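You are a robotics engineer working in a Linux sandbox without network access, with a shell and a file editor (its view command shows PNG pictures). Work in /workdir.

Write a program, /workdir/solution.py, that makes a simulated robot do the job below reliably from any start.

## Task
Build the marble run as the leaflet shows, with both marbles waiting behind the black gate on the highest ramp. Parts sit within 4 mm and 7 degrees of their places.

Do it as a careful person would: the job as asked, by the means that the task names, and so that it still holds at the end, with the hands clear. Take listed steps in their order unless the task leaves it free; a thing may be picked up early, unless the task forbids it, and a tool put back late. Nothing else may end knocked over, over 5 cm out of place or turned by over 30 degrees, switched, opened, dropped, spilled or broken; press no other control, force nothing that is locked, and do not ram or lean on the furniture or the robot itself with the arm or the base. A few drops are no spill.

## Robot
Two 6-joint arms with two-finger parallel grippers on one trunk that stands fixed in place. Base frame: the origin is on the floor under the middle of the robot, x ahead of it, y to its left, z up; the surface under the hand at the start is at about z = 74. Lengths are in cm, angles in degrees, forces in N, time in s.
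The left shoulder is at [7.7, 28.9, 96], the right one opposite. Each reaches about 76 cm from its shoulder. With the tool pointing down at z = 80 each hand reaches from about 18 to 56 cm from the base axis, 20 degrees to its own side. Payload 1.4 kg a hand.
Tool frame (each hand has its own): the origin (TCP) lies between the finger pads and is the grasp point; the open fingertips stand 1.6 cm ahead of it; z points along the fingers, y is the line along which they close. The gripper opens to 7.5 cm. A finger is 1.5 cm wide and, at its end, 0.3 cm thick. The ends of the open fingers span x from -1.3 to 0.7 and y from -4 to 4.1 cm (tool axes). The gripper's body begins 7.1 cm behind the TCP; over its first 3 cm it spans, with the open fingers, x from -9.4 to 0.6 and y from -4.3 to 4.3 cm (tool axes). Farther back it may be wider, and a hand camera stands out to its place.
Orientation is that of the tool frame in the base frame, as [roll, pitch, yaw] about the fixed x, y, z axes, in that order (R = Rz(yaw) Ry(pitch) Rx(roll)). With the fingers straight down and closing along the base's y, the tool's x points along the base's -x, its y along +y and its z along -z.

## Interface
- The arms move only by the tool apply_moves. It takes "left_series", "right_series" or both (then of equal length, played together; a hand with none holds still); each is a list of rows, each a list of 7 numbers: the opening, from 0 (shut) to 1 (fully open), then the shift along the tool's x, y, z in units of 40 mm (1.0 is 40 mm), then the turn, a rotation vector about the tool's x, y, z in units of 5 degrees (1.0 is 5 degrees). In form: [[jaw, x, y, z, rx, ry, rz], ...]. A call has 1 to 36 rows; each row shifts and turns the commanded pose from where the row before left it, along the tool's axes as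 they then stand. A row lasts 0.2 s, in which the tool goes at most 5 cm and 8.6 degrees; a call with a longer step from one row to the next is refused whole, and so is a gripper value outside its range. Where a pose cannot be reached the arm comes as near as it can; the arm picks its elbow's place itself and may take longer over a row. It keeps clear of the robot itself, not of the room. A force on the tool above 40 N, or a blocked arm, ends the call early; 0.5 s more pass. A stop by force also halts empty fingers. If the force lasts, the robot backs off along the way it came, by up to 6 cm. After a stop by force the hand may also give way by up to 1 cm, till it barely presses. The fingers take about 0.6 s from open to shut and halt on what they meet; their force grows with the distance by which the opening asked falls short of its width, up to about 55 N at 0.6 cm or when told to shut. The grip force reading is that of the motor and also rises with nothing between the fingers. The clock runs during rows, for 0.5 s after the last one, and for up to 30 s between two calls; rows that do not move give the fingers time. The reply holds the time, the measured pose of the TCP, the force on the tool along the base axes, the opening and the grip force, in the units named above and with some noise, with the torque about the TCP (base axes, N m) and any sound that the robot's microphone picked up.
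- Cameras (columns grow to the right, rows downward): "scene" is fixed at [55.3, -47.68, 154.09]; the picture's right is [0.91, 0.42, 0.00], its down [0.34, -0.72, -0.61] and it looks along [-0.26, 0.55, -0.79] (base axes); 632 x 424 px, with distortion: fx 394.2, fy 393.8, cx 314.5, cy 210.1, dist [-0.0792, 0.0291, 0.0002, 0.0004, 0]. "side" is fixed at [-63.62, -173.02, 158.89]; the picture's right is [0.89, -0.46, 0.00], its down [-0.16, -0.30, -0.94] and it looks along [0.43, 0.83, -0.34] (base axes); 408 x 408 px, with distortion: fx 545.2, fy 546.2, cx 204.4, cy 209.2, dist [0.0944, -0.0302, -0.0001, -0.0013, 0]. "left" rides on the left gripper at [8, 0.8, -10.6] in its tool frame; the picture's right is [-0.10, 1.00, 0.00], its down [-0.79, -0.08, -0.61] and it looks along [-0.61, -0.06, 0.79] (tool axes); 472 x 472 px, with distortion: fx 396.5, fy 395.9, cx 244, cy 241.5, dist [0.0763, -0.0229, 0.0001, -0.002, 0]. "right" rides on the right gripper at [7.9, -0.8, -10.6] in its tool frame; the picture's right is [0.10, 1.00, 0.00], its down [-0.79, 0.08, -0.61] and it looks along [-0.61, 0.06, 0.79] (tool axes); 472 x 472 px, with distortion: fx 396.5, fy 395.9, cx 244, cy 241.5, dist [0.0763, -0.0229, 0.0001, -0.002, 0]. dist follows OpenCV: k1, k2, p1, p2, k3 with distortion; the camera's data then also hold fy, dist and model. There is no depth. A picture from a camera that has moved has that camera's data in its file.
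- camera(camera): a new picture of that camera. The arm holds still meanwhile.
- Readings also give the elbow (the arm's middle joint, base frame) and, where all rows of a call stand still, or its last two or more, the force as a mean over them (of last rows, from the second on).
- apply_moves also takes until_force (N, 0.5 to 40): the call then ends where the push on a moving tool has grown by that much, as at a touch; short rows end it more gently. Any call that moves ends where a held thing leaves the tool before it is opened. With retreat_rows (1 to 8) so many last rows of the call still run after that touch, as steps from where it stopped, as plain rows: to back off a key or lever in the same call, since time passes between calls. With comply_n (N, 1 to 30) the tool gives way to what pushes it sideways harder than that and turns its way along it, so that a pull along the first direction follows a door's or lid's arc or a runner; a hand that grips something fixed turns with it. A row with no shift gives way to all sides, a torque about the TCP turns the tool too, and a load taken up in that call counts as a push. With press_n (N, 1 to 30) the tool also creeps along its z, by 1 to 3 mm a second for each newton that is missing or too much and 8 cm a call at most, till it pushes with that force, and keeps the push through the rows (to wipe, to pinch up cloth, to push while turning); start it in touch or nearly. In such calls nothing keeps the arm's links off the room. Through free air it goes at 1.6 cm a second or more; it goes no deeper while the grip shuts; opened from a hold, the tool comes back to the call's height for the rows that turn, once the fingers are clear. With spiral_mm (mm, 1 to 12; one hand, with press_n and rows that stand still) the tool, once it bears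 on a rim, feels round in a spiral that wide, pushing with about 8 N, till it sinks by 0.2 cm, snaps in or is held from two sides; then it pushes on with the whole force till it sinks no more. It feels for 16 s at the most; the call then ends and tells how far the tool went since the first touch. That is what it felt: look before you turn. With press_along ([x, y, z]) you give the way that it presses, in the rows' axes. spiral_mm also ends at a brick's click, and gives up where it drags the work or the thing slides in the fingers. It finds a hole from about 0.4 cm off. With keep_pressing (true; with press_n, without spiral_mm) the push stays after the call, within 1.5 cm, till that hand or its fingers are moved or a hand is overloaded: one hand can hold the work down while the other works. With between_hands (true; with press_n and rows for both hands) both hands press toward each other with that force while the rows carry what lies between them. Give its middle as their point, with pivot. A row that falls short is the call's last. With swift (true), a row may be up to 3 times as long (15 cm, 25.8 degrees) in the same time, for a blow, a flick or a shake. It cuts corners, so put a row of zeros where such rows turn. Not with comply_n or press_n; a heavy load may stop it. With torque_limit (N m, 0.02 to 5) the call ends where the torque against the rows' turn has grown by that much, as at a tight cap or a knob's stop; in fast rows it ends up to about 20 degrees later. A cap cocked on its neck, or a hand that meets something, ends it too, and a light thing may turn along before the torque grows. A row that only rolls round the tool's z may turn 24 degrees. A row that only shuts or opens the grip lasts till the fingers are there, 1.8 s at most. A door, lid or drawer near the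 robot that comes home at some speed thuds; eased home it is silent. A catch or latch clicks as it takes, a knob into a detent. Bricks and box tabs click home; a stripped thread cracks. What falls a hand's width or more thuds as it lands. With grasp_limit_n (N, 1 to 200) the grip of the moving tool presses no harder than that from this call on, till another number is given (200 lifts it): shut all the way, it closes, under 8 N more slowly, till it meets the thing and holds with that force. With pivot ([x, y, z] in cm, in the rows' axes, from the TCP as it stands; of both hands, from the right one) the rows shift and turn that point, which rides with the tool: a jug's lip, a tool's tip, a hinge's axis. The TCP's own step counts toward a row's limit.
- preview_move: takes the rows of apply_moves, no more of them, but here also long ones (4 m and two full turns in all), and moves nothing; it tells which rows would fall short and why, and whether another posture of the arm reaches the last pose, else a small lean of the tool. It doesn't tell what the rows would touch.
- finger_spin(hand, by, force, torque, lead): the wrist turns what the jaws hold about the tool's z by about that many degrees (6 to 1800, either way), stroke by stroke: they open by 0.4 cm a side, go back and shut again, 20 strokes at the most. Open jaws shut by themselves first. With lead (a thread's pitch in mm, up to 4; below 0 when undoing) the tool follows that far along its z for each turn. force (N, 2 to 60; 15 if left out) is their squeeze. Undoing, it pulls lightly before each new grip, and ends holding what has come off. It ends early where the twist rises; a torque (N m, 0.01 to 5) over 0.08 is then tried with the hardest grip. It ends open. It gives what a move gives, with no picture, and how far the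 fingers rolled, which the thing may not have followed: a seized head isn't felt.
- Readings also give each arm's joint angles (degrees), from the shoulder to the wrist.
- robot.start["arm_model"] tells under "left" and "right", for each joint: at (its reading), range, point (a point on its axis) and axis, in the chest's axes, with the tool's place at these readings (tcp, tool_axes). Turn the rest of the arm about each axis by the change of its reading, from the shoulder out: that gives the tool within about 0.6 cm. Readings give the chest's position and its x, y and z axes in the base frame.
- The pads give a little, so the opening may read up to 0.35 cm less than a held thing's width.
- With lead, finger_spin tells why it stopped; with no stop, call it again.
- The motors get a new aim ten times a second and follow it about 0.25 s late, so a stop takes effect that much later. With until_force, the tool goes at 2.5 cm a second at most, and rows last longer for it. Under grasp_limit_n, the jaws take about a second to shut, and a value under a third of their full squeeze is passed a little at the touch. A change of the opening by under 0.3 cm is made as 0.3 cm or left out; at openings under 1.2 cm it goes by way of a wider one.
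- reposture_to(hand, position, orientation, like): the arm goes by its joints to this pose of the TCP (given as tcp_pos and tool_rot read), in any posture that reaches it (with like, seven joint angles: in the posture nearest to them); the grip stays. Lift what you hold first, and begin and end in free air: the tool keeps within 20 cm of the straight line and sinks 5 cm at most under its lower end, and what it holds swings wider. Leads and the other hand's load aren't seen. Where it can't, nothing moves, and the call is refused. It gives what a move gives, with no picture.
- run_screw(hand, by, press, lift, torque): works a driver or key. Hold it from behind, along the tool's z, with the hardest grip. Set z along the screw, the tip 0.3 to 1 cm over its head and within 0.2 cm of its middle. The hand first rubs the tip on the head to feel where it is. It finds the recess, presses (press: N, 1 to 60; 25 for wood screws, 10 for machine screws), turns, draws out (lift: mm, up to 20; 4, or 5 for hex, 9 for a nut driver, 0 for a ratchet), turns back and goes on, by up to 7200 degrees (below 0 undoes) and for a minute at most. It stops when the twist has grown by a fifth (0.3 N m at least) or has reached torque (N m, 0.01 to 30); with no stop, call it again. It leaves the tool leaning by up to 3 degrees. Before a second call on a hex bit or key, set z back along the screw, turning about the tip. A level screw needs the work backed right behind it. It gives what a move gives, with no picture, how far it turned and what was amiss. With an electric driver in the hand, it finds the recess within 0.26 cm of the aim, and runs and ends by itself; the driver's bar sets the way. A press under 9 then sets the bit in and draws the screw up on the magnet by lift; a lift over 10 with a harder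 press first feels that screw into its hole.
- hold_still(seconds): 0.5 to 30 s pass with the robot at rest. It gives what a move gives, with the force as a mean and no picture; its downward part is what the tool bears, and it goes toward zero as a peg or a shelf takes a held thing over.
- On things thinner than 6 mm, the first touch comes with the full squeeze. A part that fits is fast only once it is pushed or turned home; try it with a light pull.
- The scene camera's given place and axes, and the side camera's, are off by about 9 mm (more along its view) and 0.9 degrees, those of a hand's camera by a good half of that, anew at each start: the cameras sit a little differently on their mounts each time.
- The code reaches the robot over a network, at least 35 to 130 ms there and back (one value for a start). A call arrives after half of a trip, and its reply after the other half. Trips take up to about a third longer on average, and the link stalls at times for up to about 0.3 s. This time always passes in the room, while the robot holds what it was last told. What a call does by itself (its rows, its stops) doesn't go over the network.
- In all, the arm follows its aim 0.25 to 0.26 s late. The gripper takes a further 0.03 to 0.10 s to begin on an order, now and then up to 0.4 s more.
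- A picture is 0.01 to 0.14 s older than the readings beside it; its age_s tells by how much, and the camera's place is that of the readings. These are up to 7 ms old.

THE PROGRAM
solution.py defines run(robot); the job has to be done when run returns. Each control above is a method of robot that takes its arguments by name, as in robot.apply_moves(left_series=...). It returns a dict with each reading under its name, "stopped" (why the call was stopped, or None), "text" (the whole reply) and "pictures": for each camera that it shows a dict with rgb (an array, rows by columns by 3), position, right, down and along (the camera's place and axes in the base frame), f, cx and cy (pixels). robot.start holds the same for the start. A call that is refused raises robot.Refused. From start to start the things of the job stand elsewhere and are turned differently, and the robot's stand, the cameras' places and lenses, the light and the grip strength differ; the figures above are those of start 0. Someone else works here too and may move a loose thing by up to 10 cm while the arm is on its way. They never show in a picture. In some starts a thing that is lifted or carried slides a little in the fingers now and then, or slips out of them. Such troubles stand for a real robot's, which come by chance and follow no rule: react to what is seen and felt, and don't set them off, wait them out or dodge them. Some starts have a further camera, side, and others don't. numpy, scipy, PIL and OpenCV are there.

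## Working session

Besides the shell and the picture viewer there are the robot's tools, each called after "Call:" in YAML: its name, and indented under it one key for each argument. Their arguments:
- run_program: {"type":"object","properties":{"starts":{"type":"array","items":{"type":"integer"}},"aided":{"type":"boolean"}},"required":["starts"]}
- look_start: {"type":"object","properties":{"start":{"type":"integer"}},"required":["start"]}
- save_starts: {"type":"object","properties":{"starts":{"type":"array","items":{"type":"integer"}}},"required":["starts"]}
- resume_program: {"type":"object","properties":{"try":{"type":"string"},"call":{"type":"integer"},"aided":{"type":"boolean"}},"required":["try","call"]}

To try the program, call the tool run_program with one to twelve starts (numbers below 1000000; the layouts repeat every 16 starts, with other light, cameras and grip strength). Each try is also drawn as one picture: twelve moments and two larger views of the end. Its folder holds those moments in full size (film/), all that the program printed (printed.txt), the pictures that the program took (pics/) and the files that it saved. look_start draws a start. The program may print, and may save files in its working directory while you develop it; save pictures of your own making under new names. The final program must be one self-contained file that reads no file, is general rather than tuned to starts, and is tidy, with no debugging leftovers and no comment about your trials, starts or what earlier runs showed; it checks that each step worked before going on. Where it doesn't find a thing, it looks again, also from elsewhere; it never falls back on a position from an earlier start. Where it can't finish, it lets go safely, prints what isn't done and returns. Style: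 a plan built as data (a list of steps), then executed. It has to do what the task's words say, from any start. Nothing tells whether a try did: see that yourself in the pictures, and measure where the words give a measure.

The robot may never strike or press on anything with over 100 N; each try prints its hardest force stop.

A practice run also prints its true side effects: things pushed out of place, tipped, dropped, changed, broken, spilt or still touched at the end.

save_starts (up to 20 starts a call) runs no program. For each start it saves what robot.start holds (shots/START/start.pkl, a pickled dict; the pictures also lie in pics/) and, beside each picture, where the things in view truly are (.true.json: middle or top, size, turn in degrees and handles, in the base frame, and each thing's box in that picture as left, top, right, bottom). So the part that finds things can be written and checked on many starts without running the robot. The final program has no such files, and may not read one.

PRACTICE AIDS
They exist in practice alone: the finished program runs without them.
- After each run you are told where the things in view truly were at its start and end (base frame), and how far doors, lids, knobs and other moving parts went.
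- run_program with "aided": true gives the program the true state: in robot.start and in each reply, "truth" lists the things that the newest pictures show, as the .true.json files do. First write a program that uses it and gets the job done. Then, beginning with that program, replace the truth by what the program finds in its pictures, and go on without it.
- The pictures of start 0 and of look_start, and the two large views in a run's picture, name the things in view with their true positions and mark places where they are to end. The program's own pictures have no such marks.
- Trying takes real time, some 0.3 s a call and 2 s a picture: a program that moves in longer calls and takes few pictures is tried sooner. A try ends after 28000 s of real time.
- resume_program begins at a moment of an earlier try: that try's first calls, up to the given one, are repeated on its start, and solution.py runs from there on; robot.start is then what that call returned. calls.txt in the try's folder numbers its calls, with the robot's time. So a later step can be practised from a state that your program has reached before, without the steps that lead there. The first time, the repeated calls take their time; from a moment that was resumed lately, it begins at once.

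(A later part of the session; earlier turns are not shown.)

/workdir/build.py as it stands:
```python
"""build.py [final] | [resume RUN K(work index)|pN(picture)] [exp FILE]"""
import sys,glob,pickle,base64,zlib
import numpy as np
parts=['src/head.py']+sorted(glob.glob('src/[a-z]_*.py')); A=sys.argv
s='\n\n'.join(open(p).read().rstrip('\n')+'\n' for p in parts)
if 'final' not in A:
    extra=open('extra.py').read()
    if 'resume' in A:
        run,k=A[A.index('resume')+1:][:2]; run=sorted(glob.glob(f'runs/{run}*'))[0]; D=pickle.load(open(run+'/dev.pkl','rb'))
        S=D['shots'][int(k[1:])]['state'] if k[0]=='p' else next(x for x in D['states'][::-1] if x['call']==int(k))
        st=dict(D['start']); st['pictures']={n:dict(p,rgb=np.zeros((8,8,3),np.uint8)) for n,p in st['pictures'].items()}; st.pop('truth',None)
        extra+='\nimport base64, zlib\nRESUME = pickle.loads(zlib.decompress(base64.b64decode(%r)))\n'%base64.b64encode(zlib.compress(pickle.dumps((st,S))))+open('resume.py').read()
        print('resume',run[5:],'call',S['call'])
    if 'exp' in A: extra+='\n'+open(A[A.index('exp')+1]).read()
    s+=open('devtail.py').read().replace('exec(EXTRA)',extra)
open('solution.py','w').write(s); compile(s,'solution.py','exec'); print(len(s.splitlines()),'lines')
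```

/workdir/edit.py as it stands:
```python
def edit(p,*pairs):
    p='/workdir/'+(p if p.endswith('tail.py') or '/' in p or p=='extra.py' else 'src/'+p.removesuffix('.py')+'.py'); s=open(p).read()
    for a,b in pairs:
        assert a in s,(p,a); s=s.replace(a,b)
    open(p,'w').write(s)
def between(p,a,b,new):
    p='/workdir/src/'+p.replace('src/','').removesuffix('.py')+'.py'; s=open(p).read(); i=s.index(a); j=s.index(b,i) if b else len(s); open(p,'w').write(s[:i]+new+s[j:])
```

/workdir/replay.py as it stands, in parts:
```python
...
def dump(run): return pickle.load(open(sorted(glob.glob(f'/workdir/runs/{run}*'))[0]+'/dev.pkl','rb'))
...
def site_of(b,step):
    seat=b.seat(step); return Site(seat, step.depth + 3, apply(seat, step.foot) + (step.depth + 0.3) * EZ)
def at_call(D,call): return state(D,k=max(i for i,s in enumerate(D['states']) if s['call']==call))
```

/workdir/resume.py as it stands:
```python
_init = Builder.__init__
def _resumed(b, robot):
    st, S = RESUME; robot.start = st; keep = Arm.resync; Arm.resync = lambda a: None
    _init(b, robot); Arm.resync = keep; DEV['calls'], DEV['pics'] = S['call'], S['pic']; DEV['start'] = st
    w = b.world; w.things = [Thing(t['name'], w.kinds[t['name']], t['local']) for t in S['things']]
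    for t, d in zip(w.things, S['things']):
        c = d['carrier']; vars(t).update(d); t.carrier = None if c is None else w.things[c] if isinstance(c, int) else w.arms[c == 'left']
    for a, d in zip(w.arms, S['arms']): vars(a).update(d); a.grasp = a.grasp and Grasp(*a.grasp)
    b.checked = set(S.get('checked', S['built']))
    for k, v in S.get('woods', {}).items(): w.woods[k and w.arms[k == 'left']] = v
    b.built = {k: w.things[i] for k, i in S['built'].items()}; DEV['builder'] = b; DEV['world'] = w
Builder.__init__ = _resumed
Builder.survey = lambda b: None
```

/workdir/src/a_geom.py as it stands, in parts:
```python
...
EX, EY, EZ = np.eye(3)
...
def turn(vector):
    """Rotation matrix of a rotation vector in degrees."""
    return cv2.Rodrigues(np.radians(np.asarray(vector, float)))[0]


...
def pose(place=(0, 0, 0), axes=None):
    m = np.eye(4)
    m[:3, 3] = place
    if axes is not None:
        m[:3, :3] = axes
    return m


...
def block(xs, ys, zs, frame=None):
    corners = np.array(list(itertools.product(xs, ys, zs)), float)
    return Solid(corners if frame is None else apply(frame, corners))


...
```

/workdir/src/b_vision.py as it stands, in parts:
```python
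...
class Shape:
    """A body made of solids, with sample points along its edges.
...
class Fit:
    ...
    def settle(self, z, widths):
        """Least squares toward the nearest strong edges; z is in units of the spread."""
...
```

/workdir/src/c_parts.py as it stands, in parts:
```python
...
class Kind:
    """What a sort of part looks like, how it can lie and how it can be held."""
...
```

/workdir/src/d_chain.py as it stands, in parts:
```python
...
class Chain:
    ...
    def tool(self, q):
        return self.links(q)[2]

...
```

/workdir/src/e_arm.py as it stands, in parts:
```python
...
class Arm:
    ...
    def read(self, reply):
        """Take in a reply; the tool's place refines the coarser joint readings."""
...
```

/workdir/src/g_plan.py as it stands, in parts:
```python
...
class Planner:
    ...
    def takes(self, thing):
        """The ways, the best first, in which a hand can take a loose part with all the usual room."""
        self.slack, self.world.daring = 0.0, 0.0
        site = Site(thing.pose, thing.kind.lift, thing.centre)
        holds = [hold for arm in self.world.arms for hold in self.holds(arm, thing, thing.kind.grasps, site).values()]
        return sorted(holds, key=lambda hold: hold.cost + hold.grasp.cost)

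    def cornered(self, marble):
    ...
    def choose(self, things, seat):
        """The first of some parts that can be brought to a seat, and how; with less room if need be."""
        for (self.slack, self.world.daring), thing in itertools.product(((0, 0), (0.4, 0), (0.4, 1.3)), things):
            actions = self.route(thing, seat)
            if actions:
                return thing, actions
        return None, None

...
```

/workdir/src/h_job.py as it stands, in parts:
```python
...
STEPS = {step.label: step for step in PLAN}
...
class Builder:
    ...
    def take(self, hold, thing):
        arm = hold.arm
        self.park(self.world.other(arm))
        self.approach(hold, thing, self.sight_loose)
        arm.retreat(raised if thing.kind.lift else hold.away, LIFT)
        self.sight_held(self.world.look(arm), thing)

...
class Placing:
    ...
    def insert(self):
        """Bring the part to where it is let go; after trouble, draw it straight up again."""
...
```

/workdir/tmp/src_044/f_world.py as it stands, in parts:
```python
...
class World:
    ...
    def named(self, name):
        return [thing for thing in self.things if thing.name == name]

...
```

View /workdir/runs/045_start140/film.png

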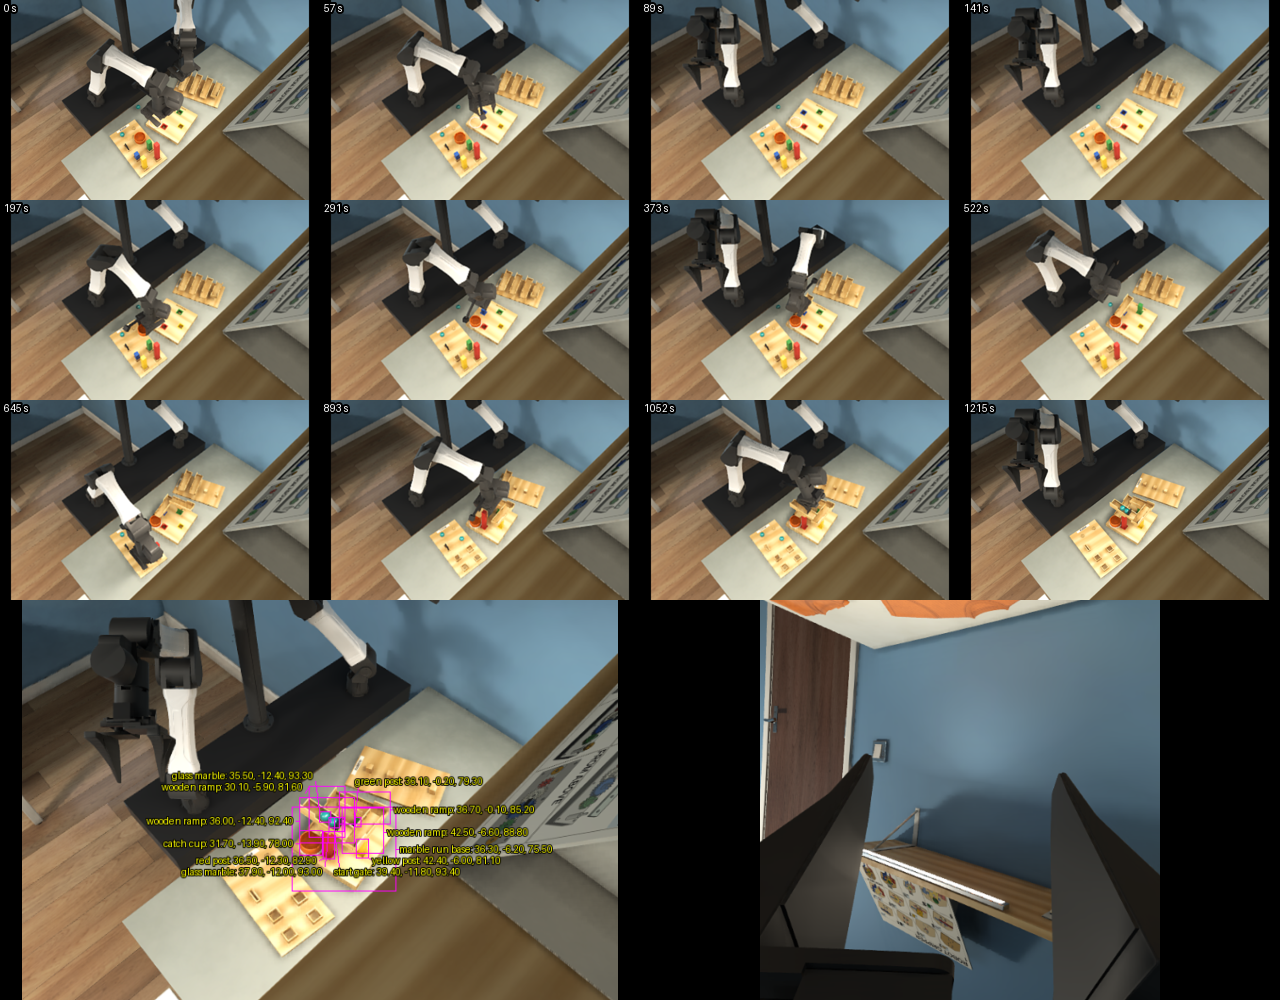

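```bash
cd /workdir && cat > tmp/e2.py <<'EOF'
import sys; sys.path.insert(0,'/workdir')
from edit import *
edit('g_plan',("""        return sorted(holds, key=lambda hold: hold.cost + hold.grasp.cost)
""","""        return sorted((hold for hold in holds if hold.cost < 5), key=lambda hold: hold.cost + hold.grasp.cost)
"""))
EOF
python3 tmp/e2.py; python3 build.py
```

```text
2950 lines
```

Call:
run_program:
  starts: [1,6,11,14,28]
  aided: true

```text
start 1: the program ran to its end; ended at 988 s after 447 calls; force stops 0; side effects: none; picture: runs/046_start1/film.png
truly, at the start (base frame, cm): marble run base middle [38.0, 2.0, 75.5], turned 46.0 degrees; catch cup middle [35.7, -20.8, 76.3], turned -91.0 degrees; red post middle [49.2, -20.6, 83.2], turned -91.0 degrees; wooden ramp middle [32.4, 27.8, 78.4], turned -90.0 degrees; yellow post middle [49.0, -28.1, 81.4], turned -91.0 degrees; wooden ramp middle [38.8, 27.8, 78.4], turned -90.0 degrees; green post middle [43.2, -20.5, 79.6], turned -91.0 degrees; wooden ramp middle [45.2, 27.8, 78.4], turned -90.0 degrees; blue post middle [43.0, -28.0, 77.8], turned -91.0 degrees; wooden ramp middle [51.6, 27.8, 78.4], turned -90.0 degrees; start gate middle [35.5, -28.8, 76.7], turned -91.0 degrees; glass marble middle [27.6, -16.6, 76.1], turned 42.0 degrees; glass marble middle [28.2, -26.7, 76.3], turned -91.0 degrees; ramp board middle [41.2, 27.8, 75.6], turned -90.0 degrees; post board middle [38.1, -24.4, 75.1], turned -91.0 degrees; marble run leaflet middle [72.4, 7.3, 87.3], turned -105.0 degrees
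truly, at the end (base frame, cm): marble run base middle [38.0, 2.0, 75.5], turned 46.0 degrees; catch cup middle [37.4, 11.0, 78.0], turned -46.0 degrees; red post middle [34.4, 6.9, 82.9], turned -44.0 degrees; wooden ramp middle [43.3, 5.3, 81.6], turned 136.0 degrees; yellow post middle [33.1, -1.6, 81.1], turned 46.0 degrees; wooden ramp middle [32.7, -1.2, 88.8], turned -44.0 degrees; green post middle [41.6, -2.9, 79.3], turned -44.0 degrees; wooden ramp middle [34.8, 7.3, 92.4], turned -134.0 degrees; blue post middle [42.9, 5.7, 77.5], turned -44.0 degrees; wooden ramp middle [41.2, -3.3, 85.2], turned 46.0 degrees; start gate middle [32.4, 4.8, 93.4], turned 46.0 degrees; glass marble middle [35.2, 7.6, 93.3], turned -123.0 degrees; glass marble middle [33.4, 5.9, 93.0], turned 20.0 degrees
The marble run is built.
[447c 163p 143s] end, robot time 988.4

start 6: the program ran to its end; ended at 1038 s after 489 calls; force stops 0; side effects: none; picture: runs/046_start6/film.png
truly, at the start (base frame, cm): marble run base middle [41.9, -6.1, 75.5], turned -143.0 degrees; catch cup middle [42.0, -31.5, 76.3], turned -90.0 degrees; red post middle [55.5, -31.0, 83.2], turned -90.0 degrees; wooden ramp middle [36.4, 21.5, 78.4], turned -90.0 degrees; yellow post middle [55.5, -38.5, 81.4], turned -90.0 degrees; wooden ramp middle [42.8, 21.5, 78.4], turned -90.0 degrees; green post middle [49.5, -31.0, 79.6], turned -90.0 degrees; wooden ramp middle [49.2, 21.4, 78.4], turned -90.0 degrees; blue post middle [49.5, -38.5, 77.8], turned -90.0 degrees; wooden ramp middle [55.6, 21.4, 78.4], turned -90.0 degrees; start gate middle [42.0, -39.5, 76.7], turned -90.0 degrees; glass marble middle [32.3, -23.6, 75.2], turned 131.0 degrees; glass marble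 middle [36.1, -35.7, 76.1], turned -37.0 degrees; post board middle [44.5, -35.0, 75.1], turned -90.0 degrees; ramp board middle [45.2, 21.5, 75.6], turned -90.0 degrees
truly, at the end (base frame, cm): marble run base middle [41.9, -6.1, 75.5], turned -143.0 degrees; catch cup middle [41.0, -15.1, 78.0], turned 52.0 degrees; red post middle [44.7, -11.5, 82.9], turned -143.0 degrees; wooden ramp middle [36.2, -8.5, 81.6], turned -53.0 degrees; yellow post middle [47.3, -3.3, 81.1], turned -53.0 degrees; wooden ramp middle [39.6, -0.4, 85.2], turned -143.0 degrees; green post middle [39.1, -0.8, 79.3], turned 37.0 degrees; wooden ramp middle [47.7, -3.8, 88.8], turned 127.0 degrees; blue post middle [36.5, -9.0, 77.5], turned -53.0 degrees; wooden ramp middle [44.3, -11.9, 92.4], turned 37.0 degrees; start gate middle [47.0, -9.8, 93.4], turned 37.0 degrees; glass marble middle [43.9, -12.2, 93.3], turned -57.0 degrees; glass marble middle [45.7, -10.4, 93.0], turned -70.0 degrees
The marble run is built.
[489c 194p 156s] end, robot time 1038.0

start 11: the program ran to its end; ended at 1147 s after 477 calls; force stops 0; side effects: none; picture: runs/046_start11/film.png
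truly, at the start (base frame, cm): marble run base middle [42.7, -5.1, 75.5], turned -109.0 degrees; catch cup middle [35.7, -30.5, 76.3], turned -92.0 degrees; red post middle [49.2, -30.6, 83.2], turned -92.0 degrees; wooden ramp middle [27.4, 20.4, 78.4], turned -99.0 degrees; yellow post middle [48.8, -38.1, 81.4], turned -92.0 degrees; wooden ramp middle [33.8, 19.5, 78.4], turned -99.0 degrees; green post middle [43.2, -30.3, 79.6], turned -92.0 degrees; wooden ramp middle [40.1, 18.5, 78.4], turned -99.0 degrees; blue post middle [42.2, -34.4, 77.8], turned 161.0 degrees; wooden ramp middle [46.4, 17.5, 78.4], turned -99.0 degrees; start gate middle [35.3, -38.5, 76.7], turned -92.0 degrees; glass marble middle [25.9, -19.7, 75.2], turned -76.0 degrees; glass marble middle [28.1, -36.2, 76.3], turned -92.0 degrees; ramp board middle [36.1, 19.1, 75.6], turned -99.0 degrees; post board middle [38.0, -34.1, 75.1], turned -92.0 degrees; marble run leaflet middle [70.4, -11.5, 87.3], turned -86.0 degrees
truly, at the end (base frame, cm): marble run base middle [42.7, -5.1, 75.5], turned -109.0 degrees; catch cup middle [47.0, -12.8, 78.0], turned -22.0 degrees; red post middle [48.0, -7.9, 82.9], turned -109.0 degrees; wooden ramp middle [39.3, -10.2, 81.6], turned -18.0 degrees; yellow post middle [45.6, 0.3, 81.1], turned -18.0 degrees; wooden ramp middle [46.1, 0.1, 88.8], turned 162.0 degrees; green post middle [37.3, -2.2, 79.3], turned -108.0 degrees; wooden ramp middle [47.8, -8.5, 92.4], turned 71.0 degrees; blue post middle [39.8, -10.5, 77.5], turned -18.0 degrees; wooden ramp middle [37.5, -1.6, 85.2], turned -108.0 degrees; start gate middle [49.0, -5.2, 93.4], turned 71.0 degrees; glass marble middle [48.0, -9.0, 93.3], turned -146.0 degrees; glass marble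 middle [48.2, -6.5, 93.0], turned -114.0 degrees
cup: the cup is not where it was
ramp on the red post: the ramp is not where it was
ramp on the red post: the ramp is not where it was
The marble run is built.
[477c 183p 244s] end, robot time 1147.0

start 14: the program ran to its end; ended at 1188 s after 528 calls; force stops 0; side effects: none; picture: runs/046_start14/film.png
truly, at the start (base frame, cm): marble run base middle [47.4, 8.7, 75.5], turned -37.0 degrees; catch cup middle [41.8, -15.8, 76.3], turned -101.0 degrees; red post middle [55.1, -17.8, 83.2], turned -101.0 degrees; wooden ramp middle [35.9, 35.4, 78.4], turned -85.0 degrees; yellow post middle [53.7, -25.2, 81.4], turned -101.0 degrees; wooden ramp middle [42.3, 36.0, 78.4], turned -85.0 degrees; green post middle [49.3, -16.7, 79.6], turned -101.0 degrees; wooden ramp middle [48.6, 36.6, 78.4], turned -85.0 degrees; blue post middle [47.8, -24.0, 77.8], turned -101.0 degrees; wooden ramp middle [66.3, 40.2, 75.5], turned -87.0 degrees; start gate middle [40.3, -23.6, 76.7], turned -101.0 degrees; glass marble middle [36.7, -10.8, 76.1], turned -38.0 degrees; glass marble middle [34.6, -22.5, 76.1], turned 53.0 degrees; ramp board middle [44.6, 36.2, 75.6], turned -85.0 degrees; post board middle [43.6, -19.7, 75.1], turned -101.0 degrees
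truly, at the end (base frame, cm): marble run base middle [47.4, 8.7, 75.5], turned -37.0 degrees; catch cup middle [56.3, 10.3, 78.0], turned -63.0 degrees; red post middle [51.9, 12.9, 82.9], turned -37.0 degrees; wooden ramp middle [52.3, 12.5, 92.4], turned 142.0 degrees; yellow post middle [43.3, 13.1, 81.1], turned -127.0 degrees; wooden ramp middle [43.6, 13.6, 88.8], turned -127.0 degrees; green post middle [43.0, 4.5, 79.3], turned -37.0 degrees; wooden ramp middle [42.6, 4.9, 85.2], turned -37.0 degrees; blue post middle [51.6, 4.3, 77.5], turned -37.0 degrees; wooden ramp middle [51.3, 3.8, 81.6], turned 53.0 degrees; start gate middle [49.6, 14.6, 93.4], turned -38.0 degrees; glass marble middle [52.5, 12.0, 93.3], turned -104.0 degrees; glass marble middle [50.5, 13.5, 93.0], turned 108.0 degrees
The marble run is built.
[528c 197p 221s] end, robot time 1187.9

start 28: the program ran to its end; ended at 1475 s after 616 calls; force stops 0; side effects: none; picture: runs/046_start28/film.png
truly, at the start (base frame, cm): marble run base middle [36.3, -6.2, 75.5], turned -168.0 degrees; catch cup middle [32.6, -25.5, 76.3], turned -96.0 degrees; red post middle [46.1, -26.4, 83.2], turned -96.0 degrees; wooden ramp middle [24.5, 16.9, 78.4], turned -68.0 degrees; yellow post middle [45.3, -33.8, 81.4], turned -96.0 degrees; wooden ramp middle [30.5, 19.3, 78.4], turned -68.0 degrees; green post middle [40.1, -25.8, 79.6], turned -96.0 degrees; wooden ramp middle [36.4, 21.6, 78.4], turned -68.0 degrees; blue post middle [39.3, -33.2, 77.8], turned -96.0 degrees; wooden ramp middle [41.0, 25.2, 78.1], turned 111.0 degrees; start gate middle [31.8, -33.5, 76.7], turned -96.0 degrees; glass marble middle [17.2, -13.4, 75.2], turned -176.0 degrees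; glass marble middle [24.7, -30.7, 76.3], turned -96.0 degrees; ramp board middle [32.7, 20.1, 75.6], turned -68.0 degrees; post board middle [34.7, -29.2, 75.1], turned -96.0 degrees; marble run leaflet middle [68.0, -6.1, 87.3], turned -73.0 degrees
truly, at the end (base frame, cm): marble run base middle [36.3, -6.2, 75.5], turned -168.0 degrees; catch cup middle [31.8, -13.9, 78.0], turned 171.0 degrees; red post middle [36.5, -12.3, 82.9], turned 12.0 degrees; wooden ramp middle [35.9, -12.4, 92.4], turned 12.0 degrees; yellow post middle [42.4, -6.0, 81.1], turned -78.0 degrees; wooden ramp middle [42.5, -6.6, 88.8], turned 102.0 degrees; green post middle [36.1, -0.2, 79.3], turned 12.0 degrees; wooden ramp middle [36.7, 0.0, 85.2], turned -168.0 degrees; blue post middle [30.3, -6.5, 77.5], turned 12.0 degrees; wooden ramp middle [30.2, -5.9, 81.6], turned -78.0 degrees; start gate middle [39.4, -11.8, 93.4], turned -168.0 degrees; glass marble middle [35.5, -12.6, 93.3], turned -76.0 degrees; glass marble middle [37.8, -11.8, 93.0], turned 163.0 degrees
ramp on the yellow post: the marble was not gripped as meant
ramp on the yellow post: the way to the marble is not as planned
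The marble run is built.
[616c 224p 326s] end, robot time 1475.0
```

```bash
cd /workdir && python3 score.py 046; ./st 046; ./lg 046_start28 | grep -n -i -E "marble|stroke|TROUBLE|grip right" | cut -c1-200 | head -40
```

```text
046_start1 cup 1.0| post 0.8 0.2 0.2 0.2| ramp 1.0/0 0.2/0 0.2/0 0.2/0| gate 0.4/0t4| marble 0.2 1.1 WORST 1.1
046_start11 cup 1.2| post 0.5 0.5 0.5 1.1| ramp 0.8/1 0.6/1 0.8/1 0.8/0| gate 1.2/0t4| marble 3.5 3.1 WORST 3.5
046_start14 cup 1.5| post 0.1 0.1 0.9t180 0.9| ramp 0.7/0 0.9/0 0.3/0 0.3/1| gate 0.6/1t4| marble 3.0 3.0 WORST 3.0
046_start28 cup 0.0| post 0.8 1.0 0.7 0.7| ramp 1.0/0 0.8/0 0.8/0 0.8/0| gate 1.3/0t4| marble 2.3 1.1 WORST 2.3
046_start6 cup 1.4| post 0.9 0.9 0.1 0.1| ramp 0.9/0 0.6/0 0.6/0 0.8/0| gate 0.3/0t4| marble 2.8 0.9 WORST 2.8
046_start1 tries: cup:2 | troubles 1 stops 0 forget 0 [447c 163p 143s] end, robot time 988.4
046_start6 tries: gate:2 | troubles 0 stops 0 forget 0 [489c 194p 156s] end, robot time 1038.0
046_start11 tries: | troubles 3 stops 0 forget 3 [477c 183p 244s] end, robot time 1147.0
046_start14 tries: red:3 | troubles 0 stops 0 forget 0 [528c 197p 221s] end, robot time 1187.9
046_start28 tries: yellow:2 | troubles 2 stops 0 forget 3 [616c 224p 326s] end, robot time 1475.0
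5:[56c 19p 43s] grip right 0 5.82
12:[76c 27p 47s] grip right 7.5 7.5
18:[88c 31p 60s] grip right 0 1.93
20:[90c 32p 66s] stroke blue post [17.18 -13.55 75.25] None
27:[108c 38p 69s] grip right 5.6 5.61
47:[156c 55p 102s] grip right 0 1.91
49:[158c 56p 109s] stroke green post [17.18 -13.55 75.25] (array([.78, -3.13, 3.78]), array([.6 , -.1 , .79]), array([4.95, 8.57, .]))
51:[165c 57p 109s] forget marble [17.32 -13.44 75.24]
58:[186c 64p 114s] grip right 5.0 5.01
79:[232c 79p 158s] grip right 0 1.91
81:[234c 80p 167s] stroke yellow post [22.05 -5.65 75.15] (array([-.55, 3.1 , 5.75]), array([., ., 1.]), array([.68, -3.84, .]))
83:[241c 81p 168s] forget marble [22.1 -5.65 75.09]
97:[286c 99p 179s] grip right 5.6 5.61
100:[293c 102p 195s] loose marble [22.68 -8.69 74.89] .79/51 [.15 -.08 -.26 . . .06]
101:[295c 103p 195s] loose marble [22.79 -8.76 74.76] .80/51 [.11 -.07 -.12 . . .01]
103:[302c 103p 196s] grip right 5.5 5.47
104:[303c 103p 196s] TROUBLE the marble was not gripped as meant
106:[307c 104p 211s] loose marble [22.45 -8.81 75.09] .73/51 [-.34 -.05 -.12 . . .01]
107:[310c 105p 212s] loose marble [22.35 -9.04 74.99] .85/51 [-.1 -.22 -.11 . . .01]
108:[310c 105p 212s] TROUBLE the way to the marble is not as planned
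110:[315c 106p 229s] loose marble [22.76 -8.63 74.94] .79/51 [.41 .41 -.24 . . .03]
111:[317c 107p 229s] loose marble [22.79 -8.73 75.01] .72/51 [.03 -.1 .07 -. . -.01]
112:[321c 107p 230s] grip right 0 2.37
115:[327c 108p 231s] grip right 4.8 4.76
116:[328c 108p 231s] forget marble [33.57 -24.76 76.56]
127:[352c 115p 251s] grip right 0 2.83
136:[370c 119p 254s] grip right 6.22 6.21
152:[424c 144p 269s] grip right 0 1.91
161:[461c 159p 279s] grip right 5.6 5.61
175:[482c 166p 284s] grip right 0 3.75
185:[532c 194p 300s] grip right 7.1 7.13
191:[541c 197p 302s] grip right 0 2.3
198:[566c 208p 309s] grip right 6.0 5.98
200:[568c 209p 309s] WORK first marble
201:[568c 209p 310s] route marble [24.81 -30.46 76.05] ['take right 1.9 [-.2 . .9] [. . -1.]', 'put right 1.5 [-.2 . .9] [. . -1.]']
202:[571c 210p 311s] loose marble [25.11 -31.09 75.87] .82/51 [.26 -.63 -.15 . . .02]
203:[574c 211p 311s] loose marble [25.1 -31.06 75.94] .85/51 [.01 -.01 -.01 . -. -.]
204:[578c 211p 311s] grip right 0 2.37
206:[580c 212p 311s] WORK first marble
207:[580c 212p 312s] route marble [24.93 -30.99 80.92] ['put right 1.8 [.1 -. .7] [. -. -1.]']
```

```bash
cd /workdir && ./lg 046_start11 | grep -n -B6 -A8 "TROUBLE" | cut -c1-170 | head -70
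```

```text
1-[40c 15p 50s] WORK cup
2-[49c 19p 105s] route cup [34.97 -30.21 76.31] ['take right 1.9 [.2 . 2.3] [. . -1.]', 'put right .9 [.2 . 2.3] [. . -1.]']
3-[54c 20p 107s] forget cup [34.97 -30.21 76.31]
4:[54c 20p 107s] TROUBLE the cup is not where it was
5-[56c 21p 110s] WORK cup
6-[56c 21p 111s] route cup [32.16 -30.59 76.32] ['take right 1.0 [-.2 . 2.3] [. . -1.]', 'put right .9 [-.2 . 2.3] [. . -1.]']
7-[58c 22p 112s] loose cup [31.88 -30.47 76.25] .71/162 [.03 -.02 -.08 -.31 -.02 .]
8-[60c 23p 113s] loose cup [31.93 -30.52 76.32] .65/163 [. . . -. . .]
9-[64c 23p 113s] grip right 0 5.77
10-[66c 24p 113s] held by right .60/152 [-.03 -. -.04 .06 -.17 .]
11-[66c 24p 113s] WORK cup
12-[66c 24p 114s] route cup [31.86 -30.51 80.6] ['put right .8 [-.3 . 2.3] [-. . -1.]']
--
119-[299c 106p 171s] entered h -.08 TRUE [.89 6.02 6.3] yaw 1 tilt 0 err [.12 .01 -.08]
120-[300c 106p 171s] grip right 4.0 4.03
121-[302c 107p 172s] CHECK red post right .76/521/0.2 .79/167/0.8 .80/169/0.8 [. .01 -.02 -.29 .22 -.2] TRUE [.89 6.02 6.3] yaw 1 tilt 0 err [.11 -.02 -.]
122-[302c 107p 172s] WORK ramp on the red post
123-[302c 107p 175s] route ramp [36.48 19.69 78.57] ['take left 1.2 [4.6 . 3.2] [. . -1.]', 'pass right 5.0 [-5.4 . 4.1] [.9 . -.5]', 'put right 2.5 [-5.4 . 4.1] [.9 . -.
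124-[306c 108p 176s] forget ramp [36.48 19.69 78.57]
125:[306c 108p 192s] TROUBLE the ramp is not where it was
126-[308c 109p 193s] WORK ramp on the red post
127-[308c 109p 194s] route ramp [41.9 18.74 78.42] ['take left 1.9 [4.1 . 3.2] [.2 . -1.]', 'pass right 4.0 [-5.4 . 3.9] [1. . -.2]', 'put right 3.8 [-5.4 . 3.9] [1. . -.
128-[310c 110p 195s] forget ramp [41.9 18.74 78.42]
129:[310c 110p 196s] TROUBLE the ramp is not where it was
130-[312c 111p 198s] WORK ramp on the red post
131-[312c 111p 200s] route ramp [39.33 19.12 78.5] ['take left 1.0 [-1.6 . 4.1] [-.2 . -1.]', 'pass right 4.2 [-5.4 . 3.8] [1. . -.]', 'put right 4.2 [-5.4 . 3.8] [1. . -
132-[314c 112p 200s] loose ramp [39.27 19.05 78.41] .81/372 [-.05 .01 .05 -.26 -.49 -.2]
133-[317c 113p 201s] loose ramp [39.29 19.18 78.44] .77/371 [-.05 . .06 -.31 -.55 -.19]
134-[320c 113p 201s] grip left 0 3.74
135-[322c 114p 201s] held by left .77/342 [.06 . -.07 .53 .13 .09]
136-[322c 114p 201s] WORK ramp on the red post
137-[322c 114p 201s] route ramp [39.31 19.24 82.84] ['pass right 4.2 [-5.4 . 3.8] [1. . -.]', 'put right 4.2 [-5.4 . 3.8] [1. . -.]']
```

```bash
cd /workdir && cat src/c_parts.py; python3 score.py 042 043 044 | grep -o "^[0-9_a-z]* \|[0-9.]*t1[0-9][0-9]" | tr '\n' ' '
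```

```text
# ---------------------------------------------------------------- the parts (cm)

TABLE, BOARD, DECK = 74.0, 74.9, 76.6       # tops of the table, the parts boards and the base
POSTS = {'blue': 5.8, 'green': 9.4, 'yellow': 13.0, 'red': 16.6}
SOCKETS = {'blue': flat(6, -1, 0, 90), 'green': flat(-1, -6, 0, 0),     # x: the way its ramp runs
           'yellow': flat(-6, 1, 0, -90), 'red': flat(1, 6, 0, 180)}
RING = (6.0, 6.6)
PEGS = [(0.6, y) for y in (-8.8, -2.4, 4.0, 10.4)]
HOLDERS = {'blue': (3.5, 5), 'green': (-4, 5), 'yellow': (3.5, 11), 'red': (-4, 11)}
LEANS = list(itertools.product((0, -9, 9), repeat=2))      # how a post can stand in its holder
HOMES = {'ramp': ('ramp board', [flat(*peg, 0.3, yaw) for peg in PEGS for yaw in (0, 180)]),
         'gate': ('post board', [flat(4.5, -2.5, 0)]),
         **{colour + ' post': ('post board', [swung(flat(*holder, POSTS[colour] / 2), (0, 0, 0, *lean, 0),
                                                    (*holder, 0.7)) for lean in LEANS])
            for colour, holder in HOLDERS.items()}}
SOCKET_DEPTH, COLLAR_DEPTH, SLOT, MARBLE = 2.0, 2.1, 2.84, 1.25
FALL = math.tan(math.radians(8))
TROUGH = np.array([[1, 0, 0, 0], [0, 1, 0, 0], [-FALL, 0, 1, 2.43], [0, 0, 0, 1]])

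PAD = (0, 0, 0.6)                           # the middle of the grip, in the tool's frame
CAMERA, GAZE = (8, 0, -10.6), (-0.61, 0, 0.79)      # the hand's camera and the way it looks
Grasp = collections.namedtuple('Grasp', 'tool width opening cost')
TRICKY = 3.0                                # the cost of grasps that are a last resort


def finger_rings(opening, side):
    """A finger's sections from its end back to the palm, in the tool's frame."""
    sections = [(1.55, -0.55, 0.27), (-1.2, -3.0, 0.75), (-4.0, -5.5, 1.9), (-6.6, -9.4, 2.5)]
    return np.array([[(x, side * (opening / 2 + y), z)
                      for x, y in ((0.58, 0), (0.58, thick), (back, 0.3), (back, 0))]
                     for z, back, thick in sections])


@functools.lru_cache(None)
def gripper(opening):
    """The hand's body at an opening, and dots all over it."""
    body = Shape()
    body.solids = [block((-9.4, 0.6), (-4.5, 4.5), (-10.1, -6.6)),
                   block((-8.6, -0.2), (-4.2, 4.2), (-14, -10.1)),
                   block((-0.2, 8), (-1.2, 1.2), (-12.6, -11.2)),
                   block((6.8, 9.4), (-2, 2), (-12.2, -9.4))]
    dots = []
    for solid in body.solids:
        sides = zip(solid.corners.min(0), solid.corners.max(0))
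        grid = np.array(list(itertools.product(*(np.linspace(a, b, math.ceil((b - a) / 2.2) + 1)
                                                 for a, b in sides))))
        dots += list(grid[solid.distance(grid) > -0.01])
    for side in (-1, 1):
        rings = finger_rings(opening, side)
        for low, high, rows in zip(rings, rings[1:], (5, 3, 3)):
            body.solids.append(Solid(np.r_[low, high]))
            for inner, outer, outer_back, inner_back in np.linspace(low, high, rows + 1):
                count = math.ceil((inner[0] - inner_back[0]) / 1.5) + 1
                dots += [*np.linspace(inner, inner_back, count), *np.linspace(outer, outer_back, count)]
    return body, np.unique(np.round(dots, 3), axis=0)


def hand_dots(opening):
    """Dots all over the hand, and a margin for each that grows away from the fingertips."""
    dots = gripper(round(opening, 1))[1]
    return dots, 0.7 * ramp_up(-dots[:, 2], 1, 8)


def hand_shape(opening, own):
    """What of a hand can hide things from a camera: from its own, the palm and fingers alone."""
    shape, solids = Shape(), gripper(round(opening, 1))[0].solids
    shape.solids = solids[:1] + solids[4:] if own else solids
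    return shape


def finger_edges(opening):
    """The outline of the two fingers as their own hand's camera sees it."""
    edges = Shape(step=0.2)
    outer = np.array([(0.57, 0.27, 1.3), (0.585, 0.74, -1.2), (0.595, 1.9, -4.0)])
    outer[0, 1] = 0.305
    inner = np.array([(-0.64, 0, 1.4), (-1.775, 0, 0.14), (-5.5, 0.25, -4.0)])
    end = np.array([(0.57, 0.03, 1.51), (0.57, 0.24, 1.51)])
    for side in (-1, 1):
        for line, out in ((outer, side * EY), (inner, -side * EY), (end, EZ)):
            line = (line + (0, opening / 2, 0)) * (1, side, 1)
            for a, b in zip(line, line[1:]):
                for point in edges.along(a, b):
                    edges.add_samples([point, unit(b - a), out, out], Shape.OUTER, '')
    return edges


def grasps(point, across, way, leans, width, gap=1.3, depth=0.6, cost=0.0):
    """Grasps that close across a point, coming in along a way that leans about the closing line."""
    for side, lean in itertools.product((1, -1), leans):
        y, z = side * across, turn(across * lean) @ way
        tool = pose(point, np.c_[np.cross(y, z), y, z]) @ pose((0.15, 0, -depth))
        yield Grasp(tool, width, min(width + gap, 7.5), cost + min(abs(lean), 90) / 150)


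class Kind:
    """What a sort of part looks like, how it can lie and how it can be held."""

    def __init__(self, shape, solids=None, turns=(0,), flips=(), holds=(), weight_at=None, step=0.5,
                 force=45, lift=4.5):
        self.shape, self.solids, self.step = shape, solids or shape.solids, step
        self.force, self.lift = force, lift     # the grip's force; how far it is lifted straight up
        self.hider = shape
        corners = np.concatenate([solid.corners for solid in self.solids])
        self.corners, self.box = corners, block(*zip(corners.min(0), corners.max(0)))
        self.hull, self.middle, self.radius = Solid(corners), self.box.middle, self.box.radius
        edges = [np.linspace(a, b, math.ceil(np.linalg.norm(b - a) / 1.5) + 1)
                 for solid in self.solids for a, b, _, _ in solid.edges()]
        dots = np.concatenate(edges)
        self.dots = dots[np.unique(np.round(dots / 0.7), axis=0, return_index=True)[1]]
        self.same = np.array([pose(axes=turn(EZ * yaw) @ turn(flip))
                              for flip in (0 * EX, *flips) for yaw in turns])
        self.period = 360 / len(turns)
        self.grasps = sorted(filter(self.takes, holds), key=lambda grasp: grasp.cost)
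        self.rests = self.resting(self.middle if weight_at is None else np.array(weight_at))

    def distance(self, points, radii=0):
        """Distance of points, or balls, from the part; from its box where that is far enough."""
        out = self.box.distance(points)
        near = out - radii < 4
        if near.any():
            out[near] = np.min([solid.distance(points[near]) for solid in self.solids], axis=0)
        return out - radii

    def takes(self, grasp):
        """Whether the hand fits round the part, open and shut."""
        _, shut = gripper(grasp.width + 0.1)
        palm = shut[shut[:, 2] < -6]
        return (self.distance(apply(grasp.tool, shut)).min() > 0.02
                and self.distance(apply(grasp.tool, palm)).min() > 0.6)

    def resting(self, centre):
        """The poses in which the part can lie on a level surface, upright first."""
        hull, downs, rests = self.hull, [], []
        for k in np.argsort(hull.normals[:, 2]):
            normal, offset = hull.normals[k], hull.offsets[k]
            foot = centre - (centre @ normal + offset + 0.01) * normal
            known = any((self.same[:, :3, :3] @ normal @ down > 0.97).any() for down in downs)
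            if hull.distance(foot) < -0.005 and not known and not (rests and -offset > 5):
                downs.append(normal)
                axes = Rotation.align_vectors([-EZ], [normal])[0].as_matrix()
                rests.append(pose((0, 0, -offset), axes))
        return rests

    def yaws(self, rest):
        """The turns about the vertical at which the part, lying so, looks different."""
        if not len(self.shape.rows):
            return [0]
        alike = sum((rest @ same @ inverse(rest))[2, 2] > 0.99 for same in self.same)
        span = np.hypot(*(apply(rest, self.corners) - apply(rest, self.middle))[:, :2].T).max()
        count = 1 if alike > 8 else math.ceil(2 * np.pi / alike * span / self.step / 1.3)
        return np.arange(count) * 360 / alike / count

    def up(self, place):
        """The direction that would be straight up in the nearest of the part's resting poses."""
        ups = np.array([(place @ same @ inverse(rest))[:3, 2] for rest in self.rests for same in self.same])
        return ups[ups[:, 2].argmax()] if len(self.shape.rows) else EZ

    def leans(self, place):
        return self.up(place)[2] < 0.99

    def levelled(self, place):
        """The pose set straight, if it is close to one in which the part can lie."""
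        tilt = np.degrees(np.cross(self.up(place), EZ)) * (not self.leans(place))
        return swung(place, np.r_[0, 0, 0, tilt], apply(place, self.middle))


def make_base():
    shape = Shape([block((-10, 10), (-10, 10), (-2.3, 0))], 'wood', 0.5)
    shape.solids, shape.step = [block((-10, 10), (-10, 10), (-2.3, -0.08))], 0.35
    for colour, socket in SOCKETS.items():
        for half, z, up, out, tint in ((1.5, 0.1, 1, 1, colour), (1.5, 0, -1, 1, colour), (1.09, 0.1, 1, -1, '')):
            shape.add_square(half, z, up, out, Shape.FAINT, tint, socket[:2, 3])
    shape.step = 0.6
    for radius, out in ((3.3, 1), (3.0, -1)):
        shape.add_circle(radius, 0.42, 1, out, Shape.OUTER, 'white', RING)
    return Kind(shape, [block((-10, 10), (-10, 10), (TABLE - DECK, 0))], step=0.7)


def make_board(length, fittings):
    shape = Shape([block((-8, 8), (-length / 2, length / 2), (-0.9, 0))], 'wood', 0.6)
    shape.add([block((x - a, x + a), (y - b, y + b), (0, height))
               for x, y, a, b, height in fittings], '')
    kind = Kind(shape, step=0.8)
    kind.hider = Shape()
    kind.hider.solids = shape.solids[1:]
    return kind


def make_leaflet():
    sheet = block((-21, 21), (0, 0.2), (0, 29.7), pose(axes=turn((-26.8, 0, 0))))
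    return Kind(Shape([sheet], 'white', 1.2), step=1.5,
                solids=[sheet, Solid(np.r_[sheet.corners, [(-15, 19.3, 0), (15, 19.3, 0)]])])


def make_post(colour):
    half = POSTS[colour] / 2
    holds = [*grasps((0, 0, half - 1.3), EY, -EZ, range(-100, 101, 10), 2.0, gap=1.6),
             *grasps((0, 0, max(half - 4.5, 0)), EY, -EZ, range(-120, 121, 15), 2.0, gap=1.6, cost=1.0)]
    # The hand's camera is to see the post's foot, and not from above, where its tilt does not show.
    feet = np.array([apply(inverse(grasp.tool), -half * EZ) for grasp in holds])
    aside = np.array([np.hypot(*apply(grasp.tool, CAMERA)[:2]) for grasp in holds])
    blind = 1.9 * ramp_up(aside, 5.5, 2.5) + 2.3 * ramp_up(unit(feet - CAMERA) @ GAZE, 0.89, 0.84)
    holds = [grasp._replace(cost=grasp.cost + cost) for grasp, cost in zip(holds, blind)]
    return Kind(Shape([block((-0.992, 0.992), (-0.992, 0.992), (-half, half))], colour, 0.2, 0.115),
                turns=(0, 90, 180, 270), flips=[180 * EX], holds=holds, step=0.4)


def make_ramp():
    high, low = -6.9, 5.7
    collar = np.array(list(itertools.product((-1.46, 1.46), (-1.46, 1.46), (0.0, 1.0))))
    collar[:, 2] *= TROUGH[2, 3] - FALL * collar[:, 0]
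    solids = [block((high, low), (-1.9, 1.9), (0, 0.31), TROUGH),
              block((high, low), (1.6, 1.9), (0, 1.6), TROUGH),
              block((high, low), (-1.9, -1.6), (0, 1.6), TROUGH),
              block((high, high + 4.3), (-1.9, -1.6), (0, 3.1), TROUGH),
              block((high, high + 0.3), (-1.9, 1.9), (0, 1.6), TROUGH), Solid(collar)]
    ribs = [block((SLOT + 0.25 * a, SLOT + 0.45 * a), (1.36 * b, 1.6 * b), (0.31, 1.58), TROUGH)
            for a in (-1, 1) for b in (-1, 1)]
    holds = []
    for x, cost in ((0, 0), (-1.6, 0.4), (1.6, 0.5), (-4.8, 1.2), (4.4, 1.4)):
        holds += grasps(apply(TROUGH, (x, 0, 0.8)), EY, -EZ, range(-170, 181, 10), 3.8, cost=cost)
        holds += grasps(apply(TROUGH, (x, 0, 0.4)), EY, -EZ, range(120, 241, 20), 3.8, depth=0.8, cost=cost + 0.5)
    for side in (-1, 1):
        holds += grasps((0, 0, 1.0), EX, side * EY, range(-90, 91, 15), 2.92, cost=2.0)
    for y in (-0.5, 0.5):
        holds += grasps(apply(TROUGH, (high + 0.15, y, 1.35)), EX, -EZ, range(-45, 46, 15), 0.3,
                        gap=2.0, depth=0.95, cost=TRICKY)
    holds += grasps((0, 0, 0.8), EY, EZ, range(-75, 76, 15), 2.92, cost=2.0)
    return Kind(Shape(solids + ribs), solids, holds=holds, weight_at=(-0.8, 0, 2.9))


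def make_cup():
    shape = Round(2.95, 2.8, 'orange', 0.3)
    for radius, z, up, out in ((2.95, 2.8, 1, 1), (2.65, 2.8, 1, -1), (2.95, 0, -1, 1)):
        shape.add_circle(radius, z, up, out, Shape.OUTER, 'orange')
    holds = [*grasps((0, 0, 1.7), EY, -EZ, range(-60, 61, 15), 5.9, gap=1.6),
             *grasps((0, 0, 1.1), EY, -EZ, range(120, 241, 30), 5.9, gap=1.6)]
    return Kind(shape, turns=range(0, 360, 15), holds=holds, force=18)


def make_gate():
    solids = [block((-0.2, 0.2), (-1.55, 1.55), (0, 2.3)), block((-0.2, 0.2), (-1.2, 1.2), (2.3, 3.7))]
    holds = [grasp for lean in range(-70, 71, 10)       # by the tab, with the fingers clear of the shoulders
             for grasp in grasps((0, 0, 3.35 + abs(lean) / 220), EY, -EZ, [lean], 2.4, gap=1.6, depth=1.05)]
    holds += [*grasps((0, 0, 3.0), EX, -EZ, range(-70, 71, 10), 0.4, gap=1.8, cost=2.0),
              *grasps((0, 0, 0.8), EY, -EZ, range(-170, 181, 20), 3.1, depth=1.2, cost=1.0),
              *grasps((0, 0, 0.8), EX, -EZ, range(90, 271, 30), 0.4, gap=1.8, cost=1.0)]
    kind = Kind(Shape(solids, 'black', 0.15, 0.1), turns=(0, 180), holds=holds, step=0.3)
    kind.rests.sort(key=lambda rest: -abs(rest[2, 0]))      # out of its holder it lies flat
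    return kind


def make_marble():
    holds = [next(grasps((0, 0, 0), EY, -EZ, [0], 2.5, gap=1.6, depth=0.9))]
    for roll, lean in itertools.product(range(-28, 29, 7), (0, 7.5)):
        axes = turn(lean * EZ) @ turn(roll * EX)
        holds += [next(grasps((0, 0, 0), axes @ EY, axes @ -EZ, [lean], 2.5, gap=0.9, depth=1.35, cost=TRICKY))]
    shape = Round(0.98 * MARBLE, 0, 'teal', 0.15)       # its very rim mirrors the surroundings
    kind = Kind(shape, turns=range(0, 360, 15), holds=holds, step=0.4,
                flips=[lean * EY for lean in range(-60, 61, 15) if lean], force=15, lift=0)
    kind.rests = [pose((0, 0, MARBLE))]
    return kind


def make_kinds():
    holders = [(x, y, 1.5, 1.5, 1.4) for x, y in HOLDERS.values()]
    holders += [(4.5, -2.5, 0.67, 2.03, 0.9), (2.5, -9.8, 0.8, 0.8, 0.3), (-4.5, -9.8, 0.8, 0.8, 0.3)]
    pegs = [(x, y, 1.0, 1.0, 2.3) for x, y in PEGS]
    return {'base': make_base(), 'leaflet': make_leaflet(),
            'post board': make_board(28, holders), 'ramp board': make_board(27, pegs),
            'cup': make_cup(), 'ramp': make_ramp(), 'gate': make_gate(), 'marble': make_marble(),
            **{colour + ' post': make_post(colour) for colour in POSTS}}
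042_start116  042_start117  042_start119  042_start121  042_start123  042_start125  043_start129  043_start130  043_start131  0.5t180 043_start134  043_start136  043_start138  043_start142  043_start143  044_start140  044_start142  0.9t180 
```

```bash
cd /workdir && grep -h "route .* post" runs/04[2346]_*/log.txt | grep -c pass; for r in runs/04[2346]_*; do grep -H "route .* post.*take.*pass" $r/log.txt | cut -c1-260; done; cat > tmp/e3.py <<'EOF'
import sys; sys.path.insert(0,'/workdir')
from edit import *
edit('c_parts',("""    return Kind(Shape([block((-0.992, 0.992), (-0.992, 0.992), (-half, half))], colour, 0.2, 0.115),
                turns=(0, 90, 180, 270), flips=[180 * EX], holds=holds, step=0.4)
""","""    holds += [grasp._replace(tool=pose(axes=turn(180 * EX)) @ grasp.tool) for grasp in holds]
    kind = Kind(Shape([block((-0.992, 0.992), (-0.992, 0.992), (-half, half))], colour, 0.2, 0.115),
                turns=(0, 90, 180, 270), flips=[180 * EX], holds=holds, step=0.4)
    kind.same = kind.same[:4]       # both ends look alike, but the upper one is to stay up
    return kind
"""))
EOF
python3 tmp/e3.py; cat > tmp/c11.py <<'EOF'
import sys; sys.path.insert(0,'/workdir')
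from replay import *
import time,re
for run in sys.argv[1:]:
    D=dump(run); log=open(glob.glob(f'runs/{run}*')[0]+'/log.txt').read()
    for call,name in re.findall(r'\[(\d+)c [^\]]*\] route (\w+ post).*take.*pass',log):
        b=at_call(D,int(call)); w=b.world; w.settle(); step=STEPS[name]; t=time.time()
        thing,actions=b.planner.choose(w.named(name),site_of(b,step))
        print(run,name,b.planner.slack,actions and [(v,h.arm.name,round(float(h.cost),1),round(float(h.grasp.cost),1),h.grasp.tool[:3,3].round(1).tolist(),h.grasp.tool[:3,2].round(1).tolist()) for v,h,o in actions],round(time.time()-t,1))
EOF
python3 tmp/c11.py 046_start14 043_start131 044_start142
```

```text
8
runs/043_start131/log.txt:[101c 39p 77s] route blue post [ 54.18 -29.11  77.86] ['take right 1.2 [-0.5  0.   2. ] [ 0.6  0.  -0.8]', 'pass left 4.6 [-0.4  0.   2. ] [ 0.5  0.  -0.9]', 'put left 1.1 [-0.4  0.   2. ] [ 0.5  0.  -0.9]']
runs/044_start142/log.txt:[254c 104p 235s] route yellow post [ 53.77 -24.6   81.65] ['take right 0.4 [0.3 0.  5.7] [-0.3  0.  -0.9]', 'pass left 4.7 [-0.2  0.   5.8] [ 0.  0. -1.]', 'put left 0.2 [-0.2  0.   5.8] [ 0.  0. -1.]']
runs/046_start14/log.txt:[246c 86p 138s] route yellow post [ 54.09 -25.64  81.47] ['take right 0.4 [-0.3  0.   5.7] [ 0.3  0.  -0.9]', 'pass left 4.6 [-0.2  0.   5.8] [ 0.  0. -1.]', 'put left 0.2 [-0.2  0.   5.8] [ 0.  0. -1.]']
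046_start14 yellow post 0 [('take', 'right', 0.8, 1.2, [-0.4, 0.0, 2.4], [0.5, 0.0, -0.9]), ('put', 'right', 3.2, 1.2, [-0.4, 0.0, 2.4], [0.5, 0.0, -0.9])] 3.3Traceback (most recent call last):
  File "/workdir/tmp/c11.py", line 8, in <module>
    thing,actions=b.planner.choose(w.named(name),site_of(b,step))
                  ~~~~~~~~~~~~~~~~^^^^^^^^^^^^^^^^^^^^^^^^^^^^^^^
  File "g_plan", line 311, in choose
  File "g_plan", line 320, in route
  File "g_plan", line 162, in holds
  File "e_arm", line 143, in refused
AttributeError: 'Fake' object has no attribute 'preview_move'
```

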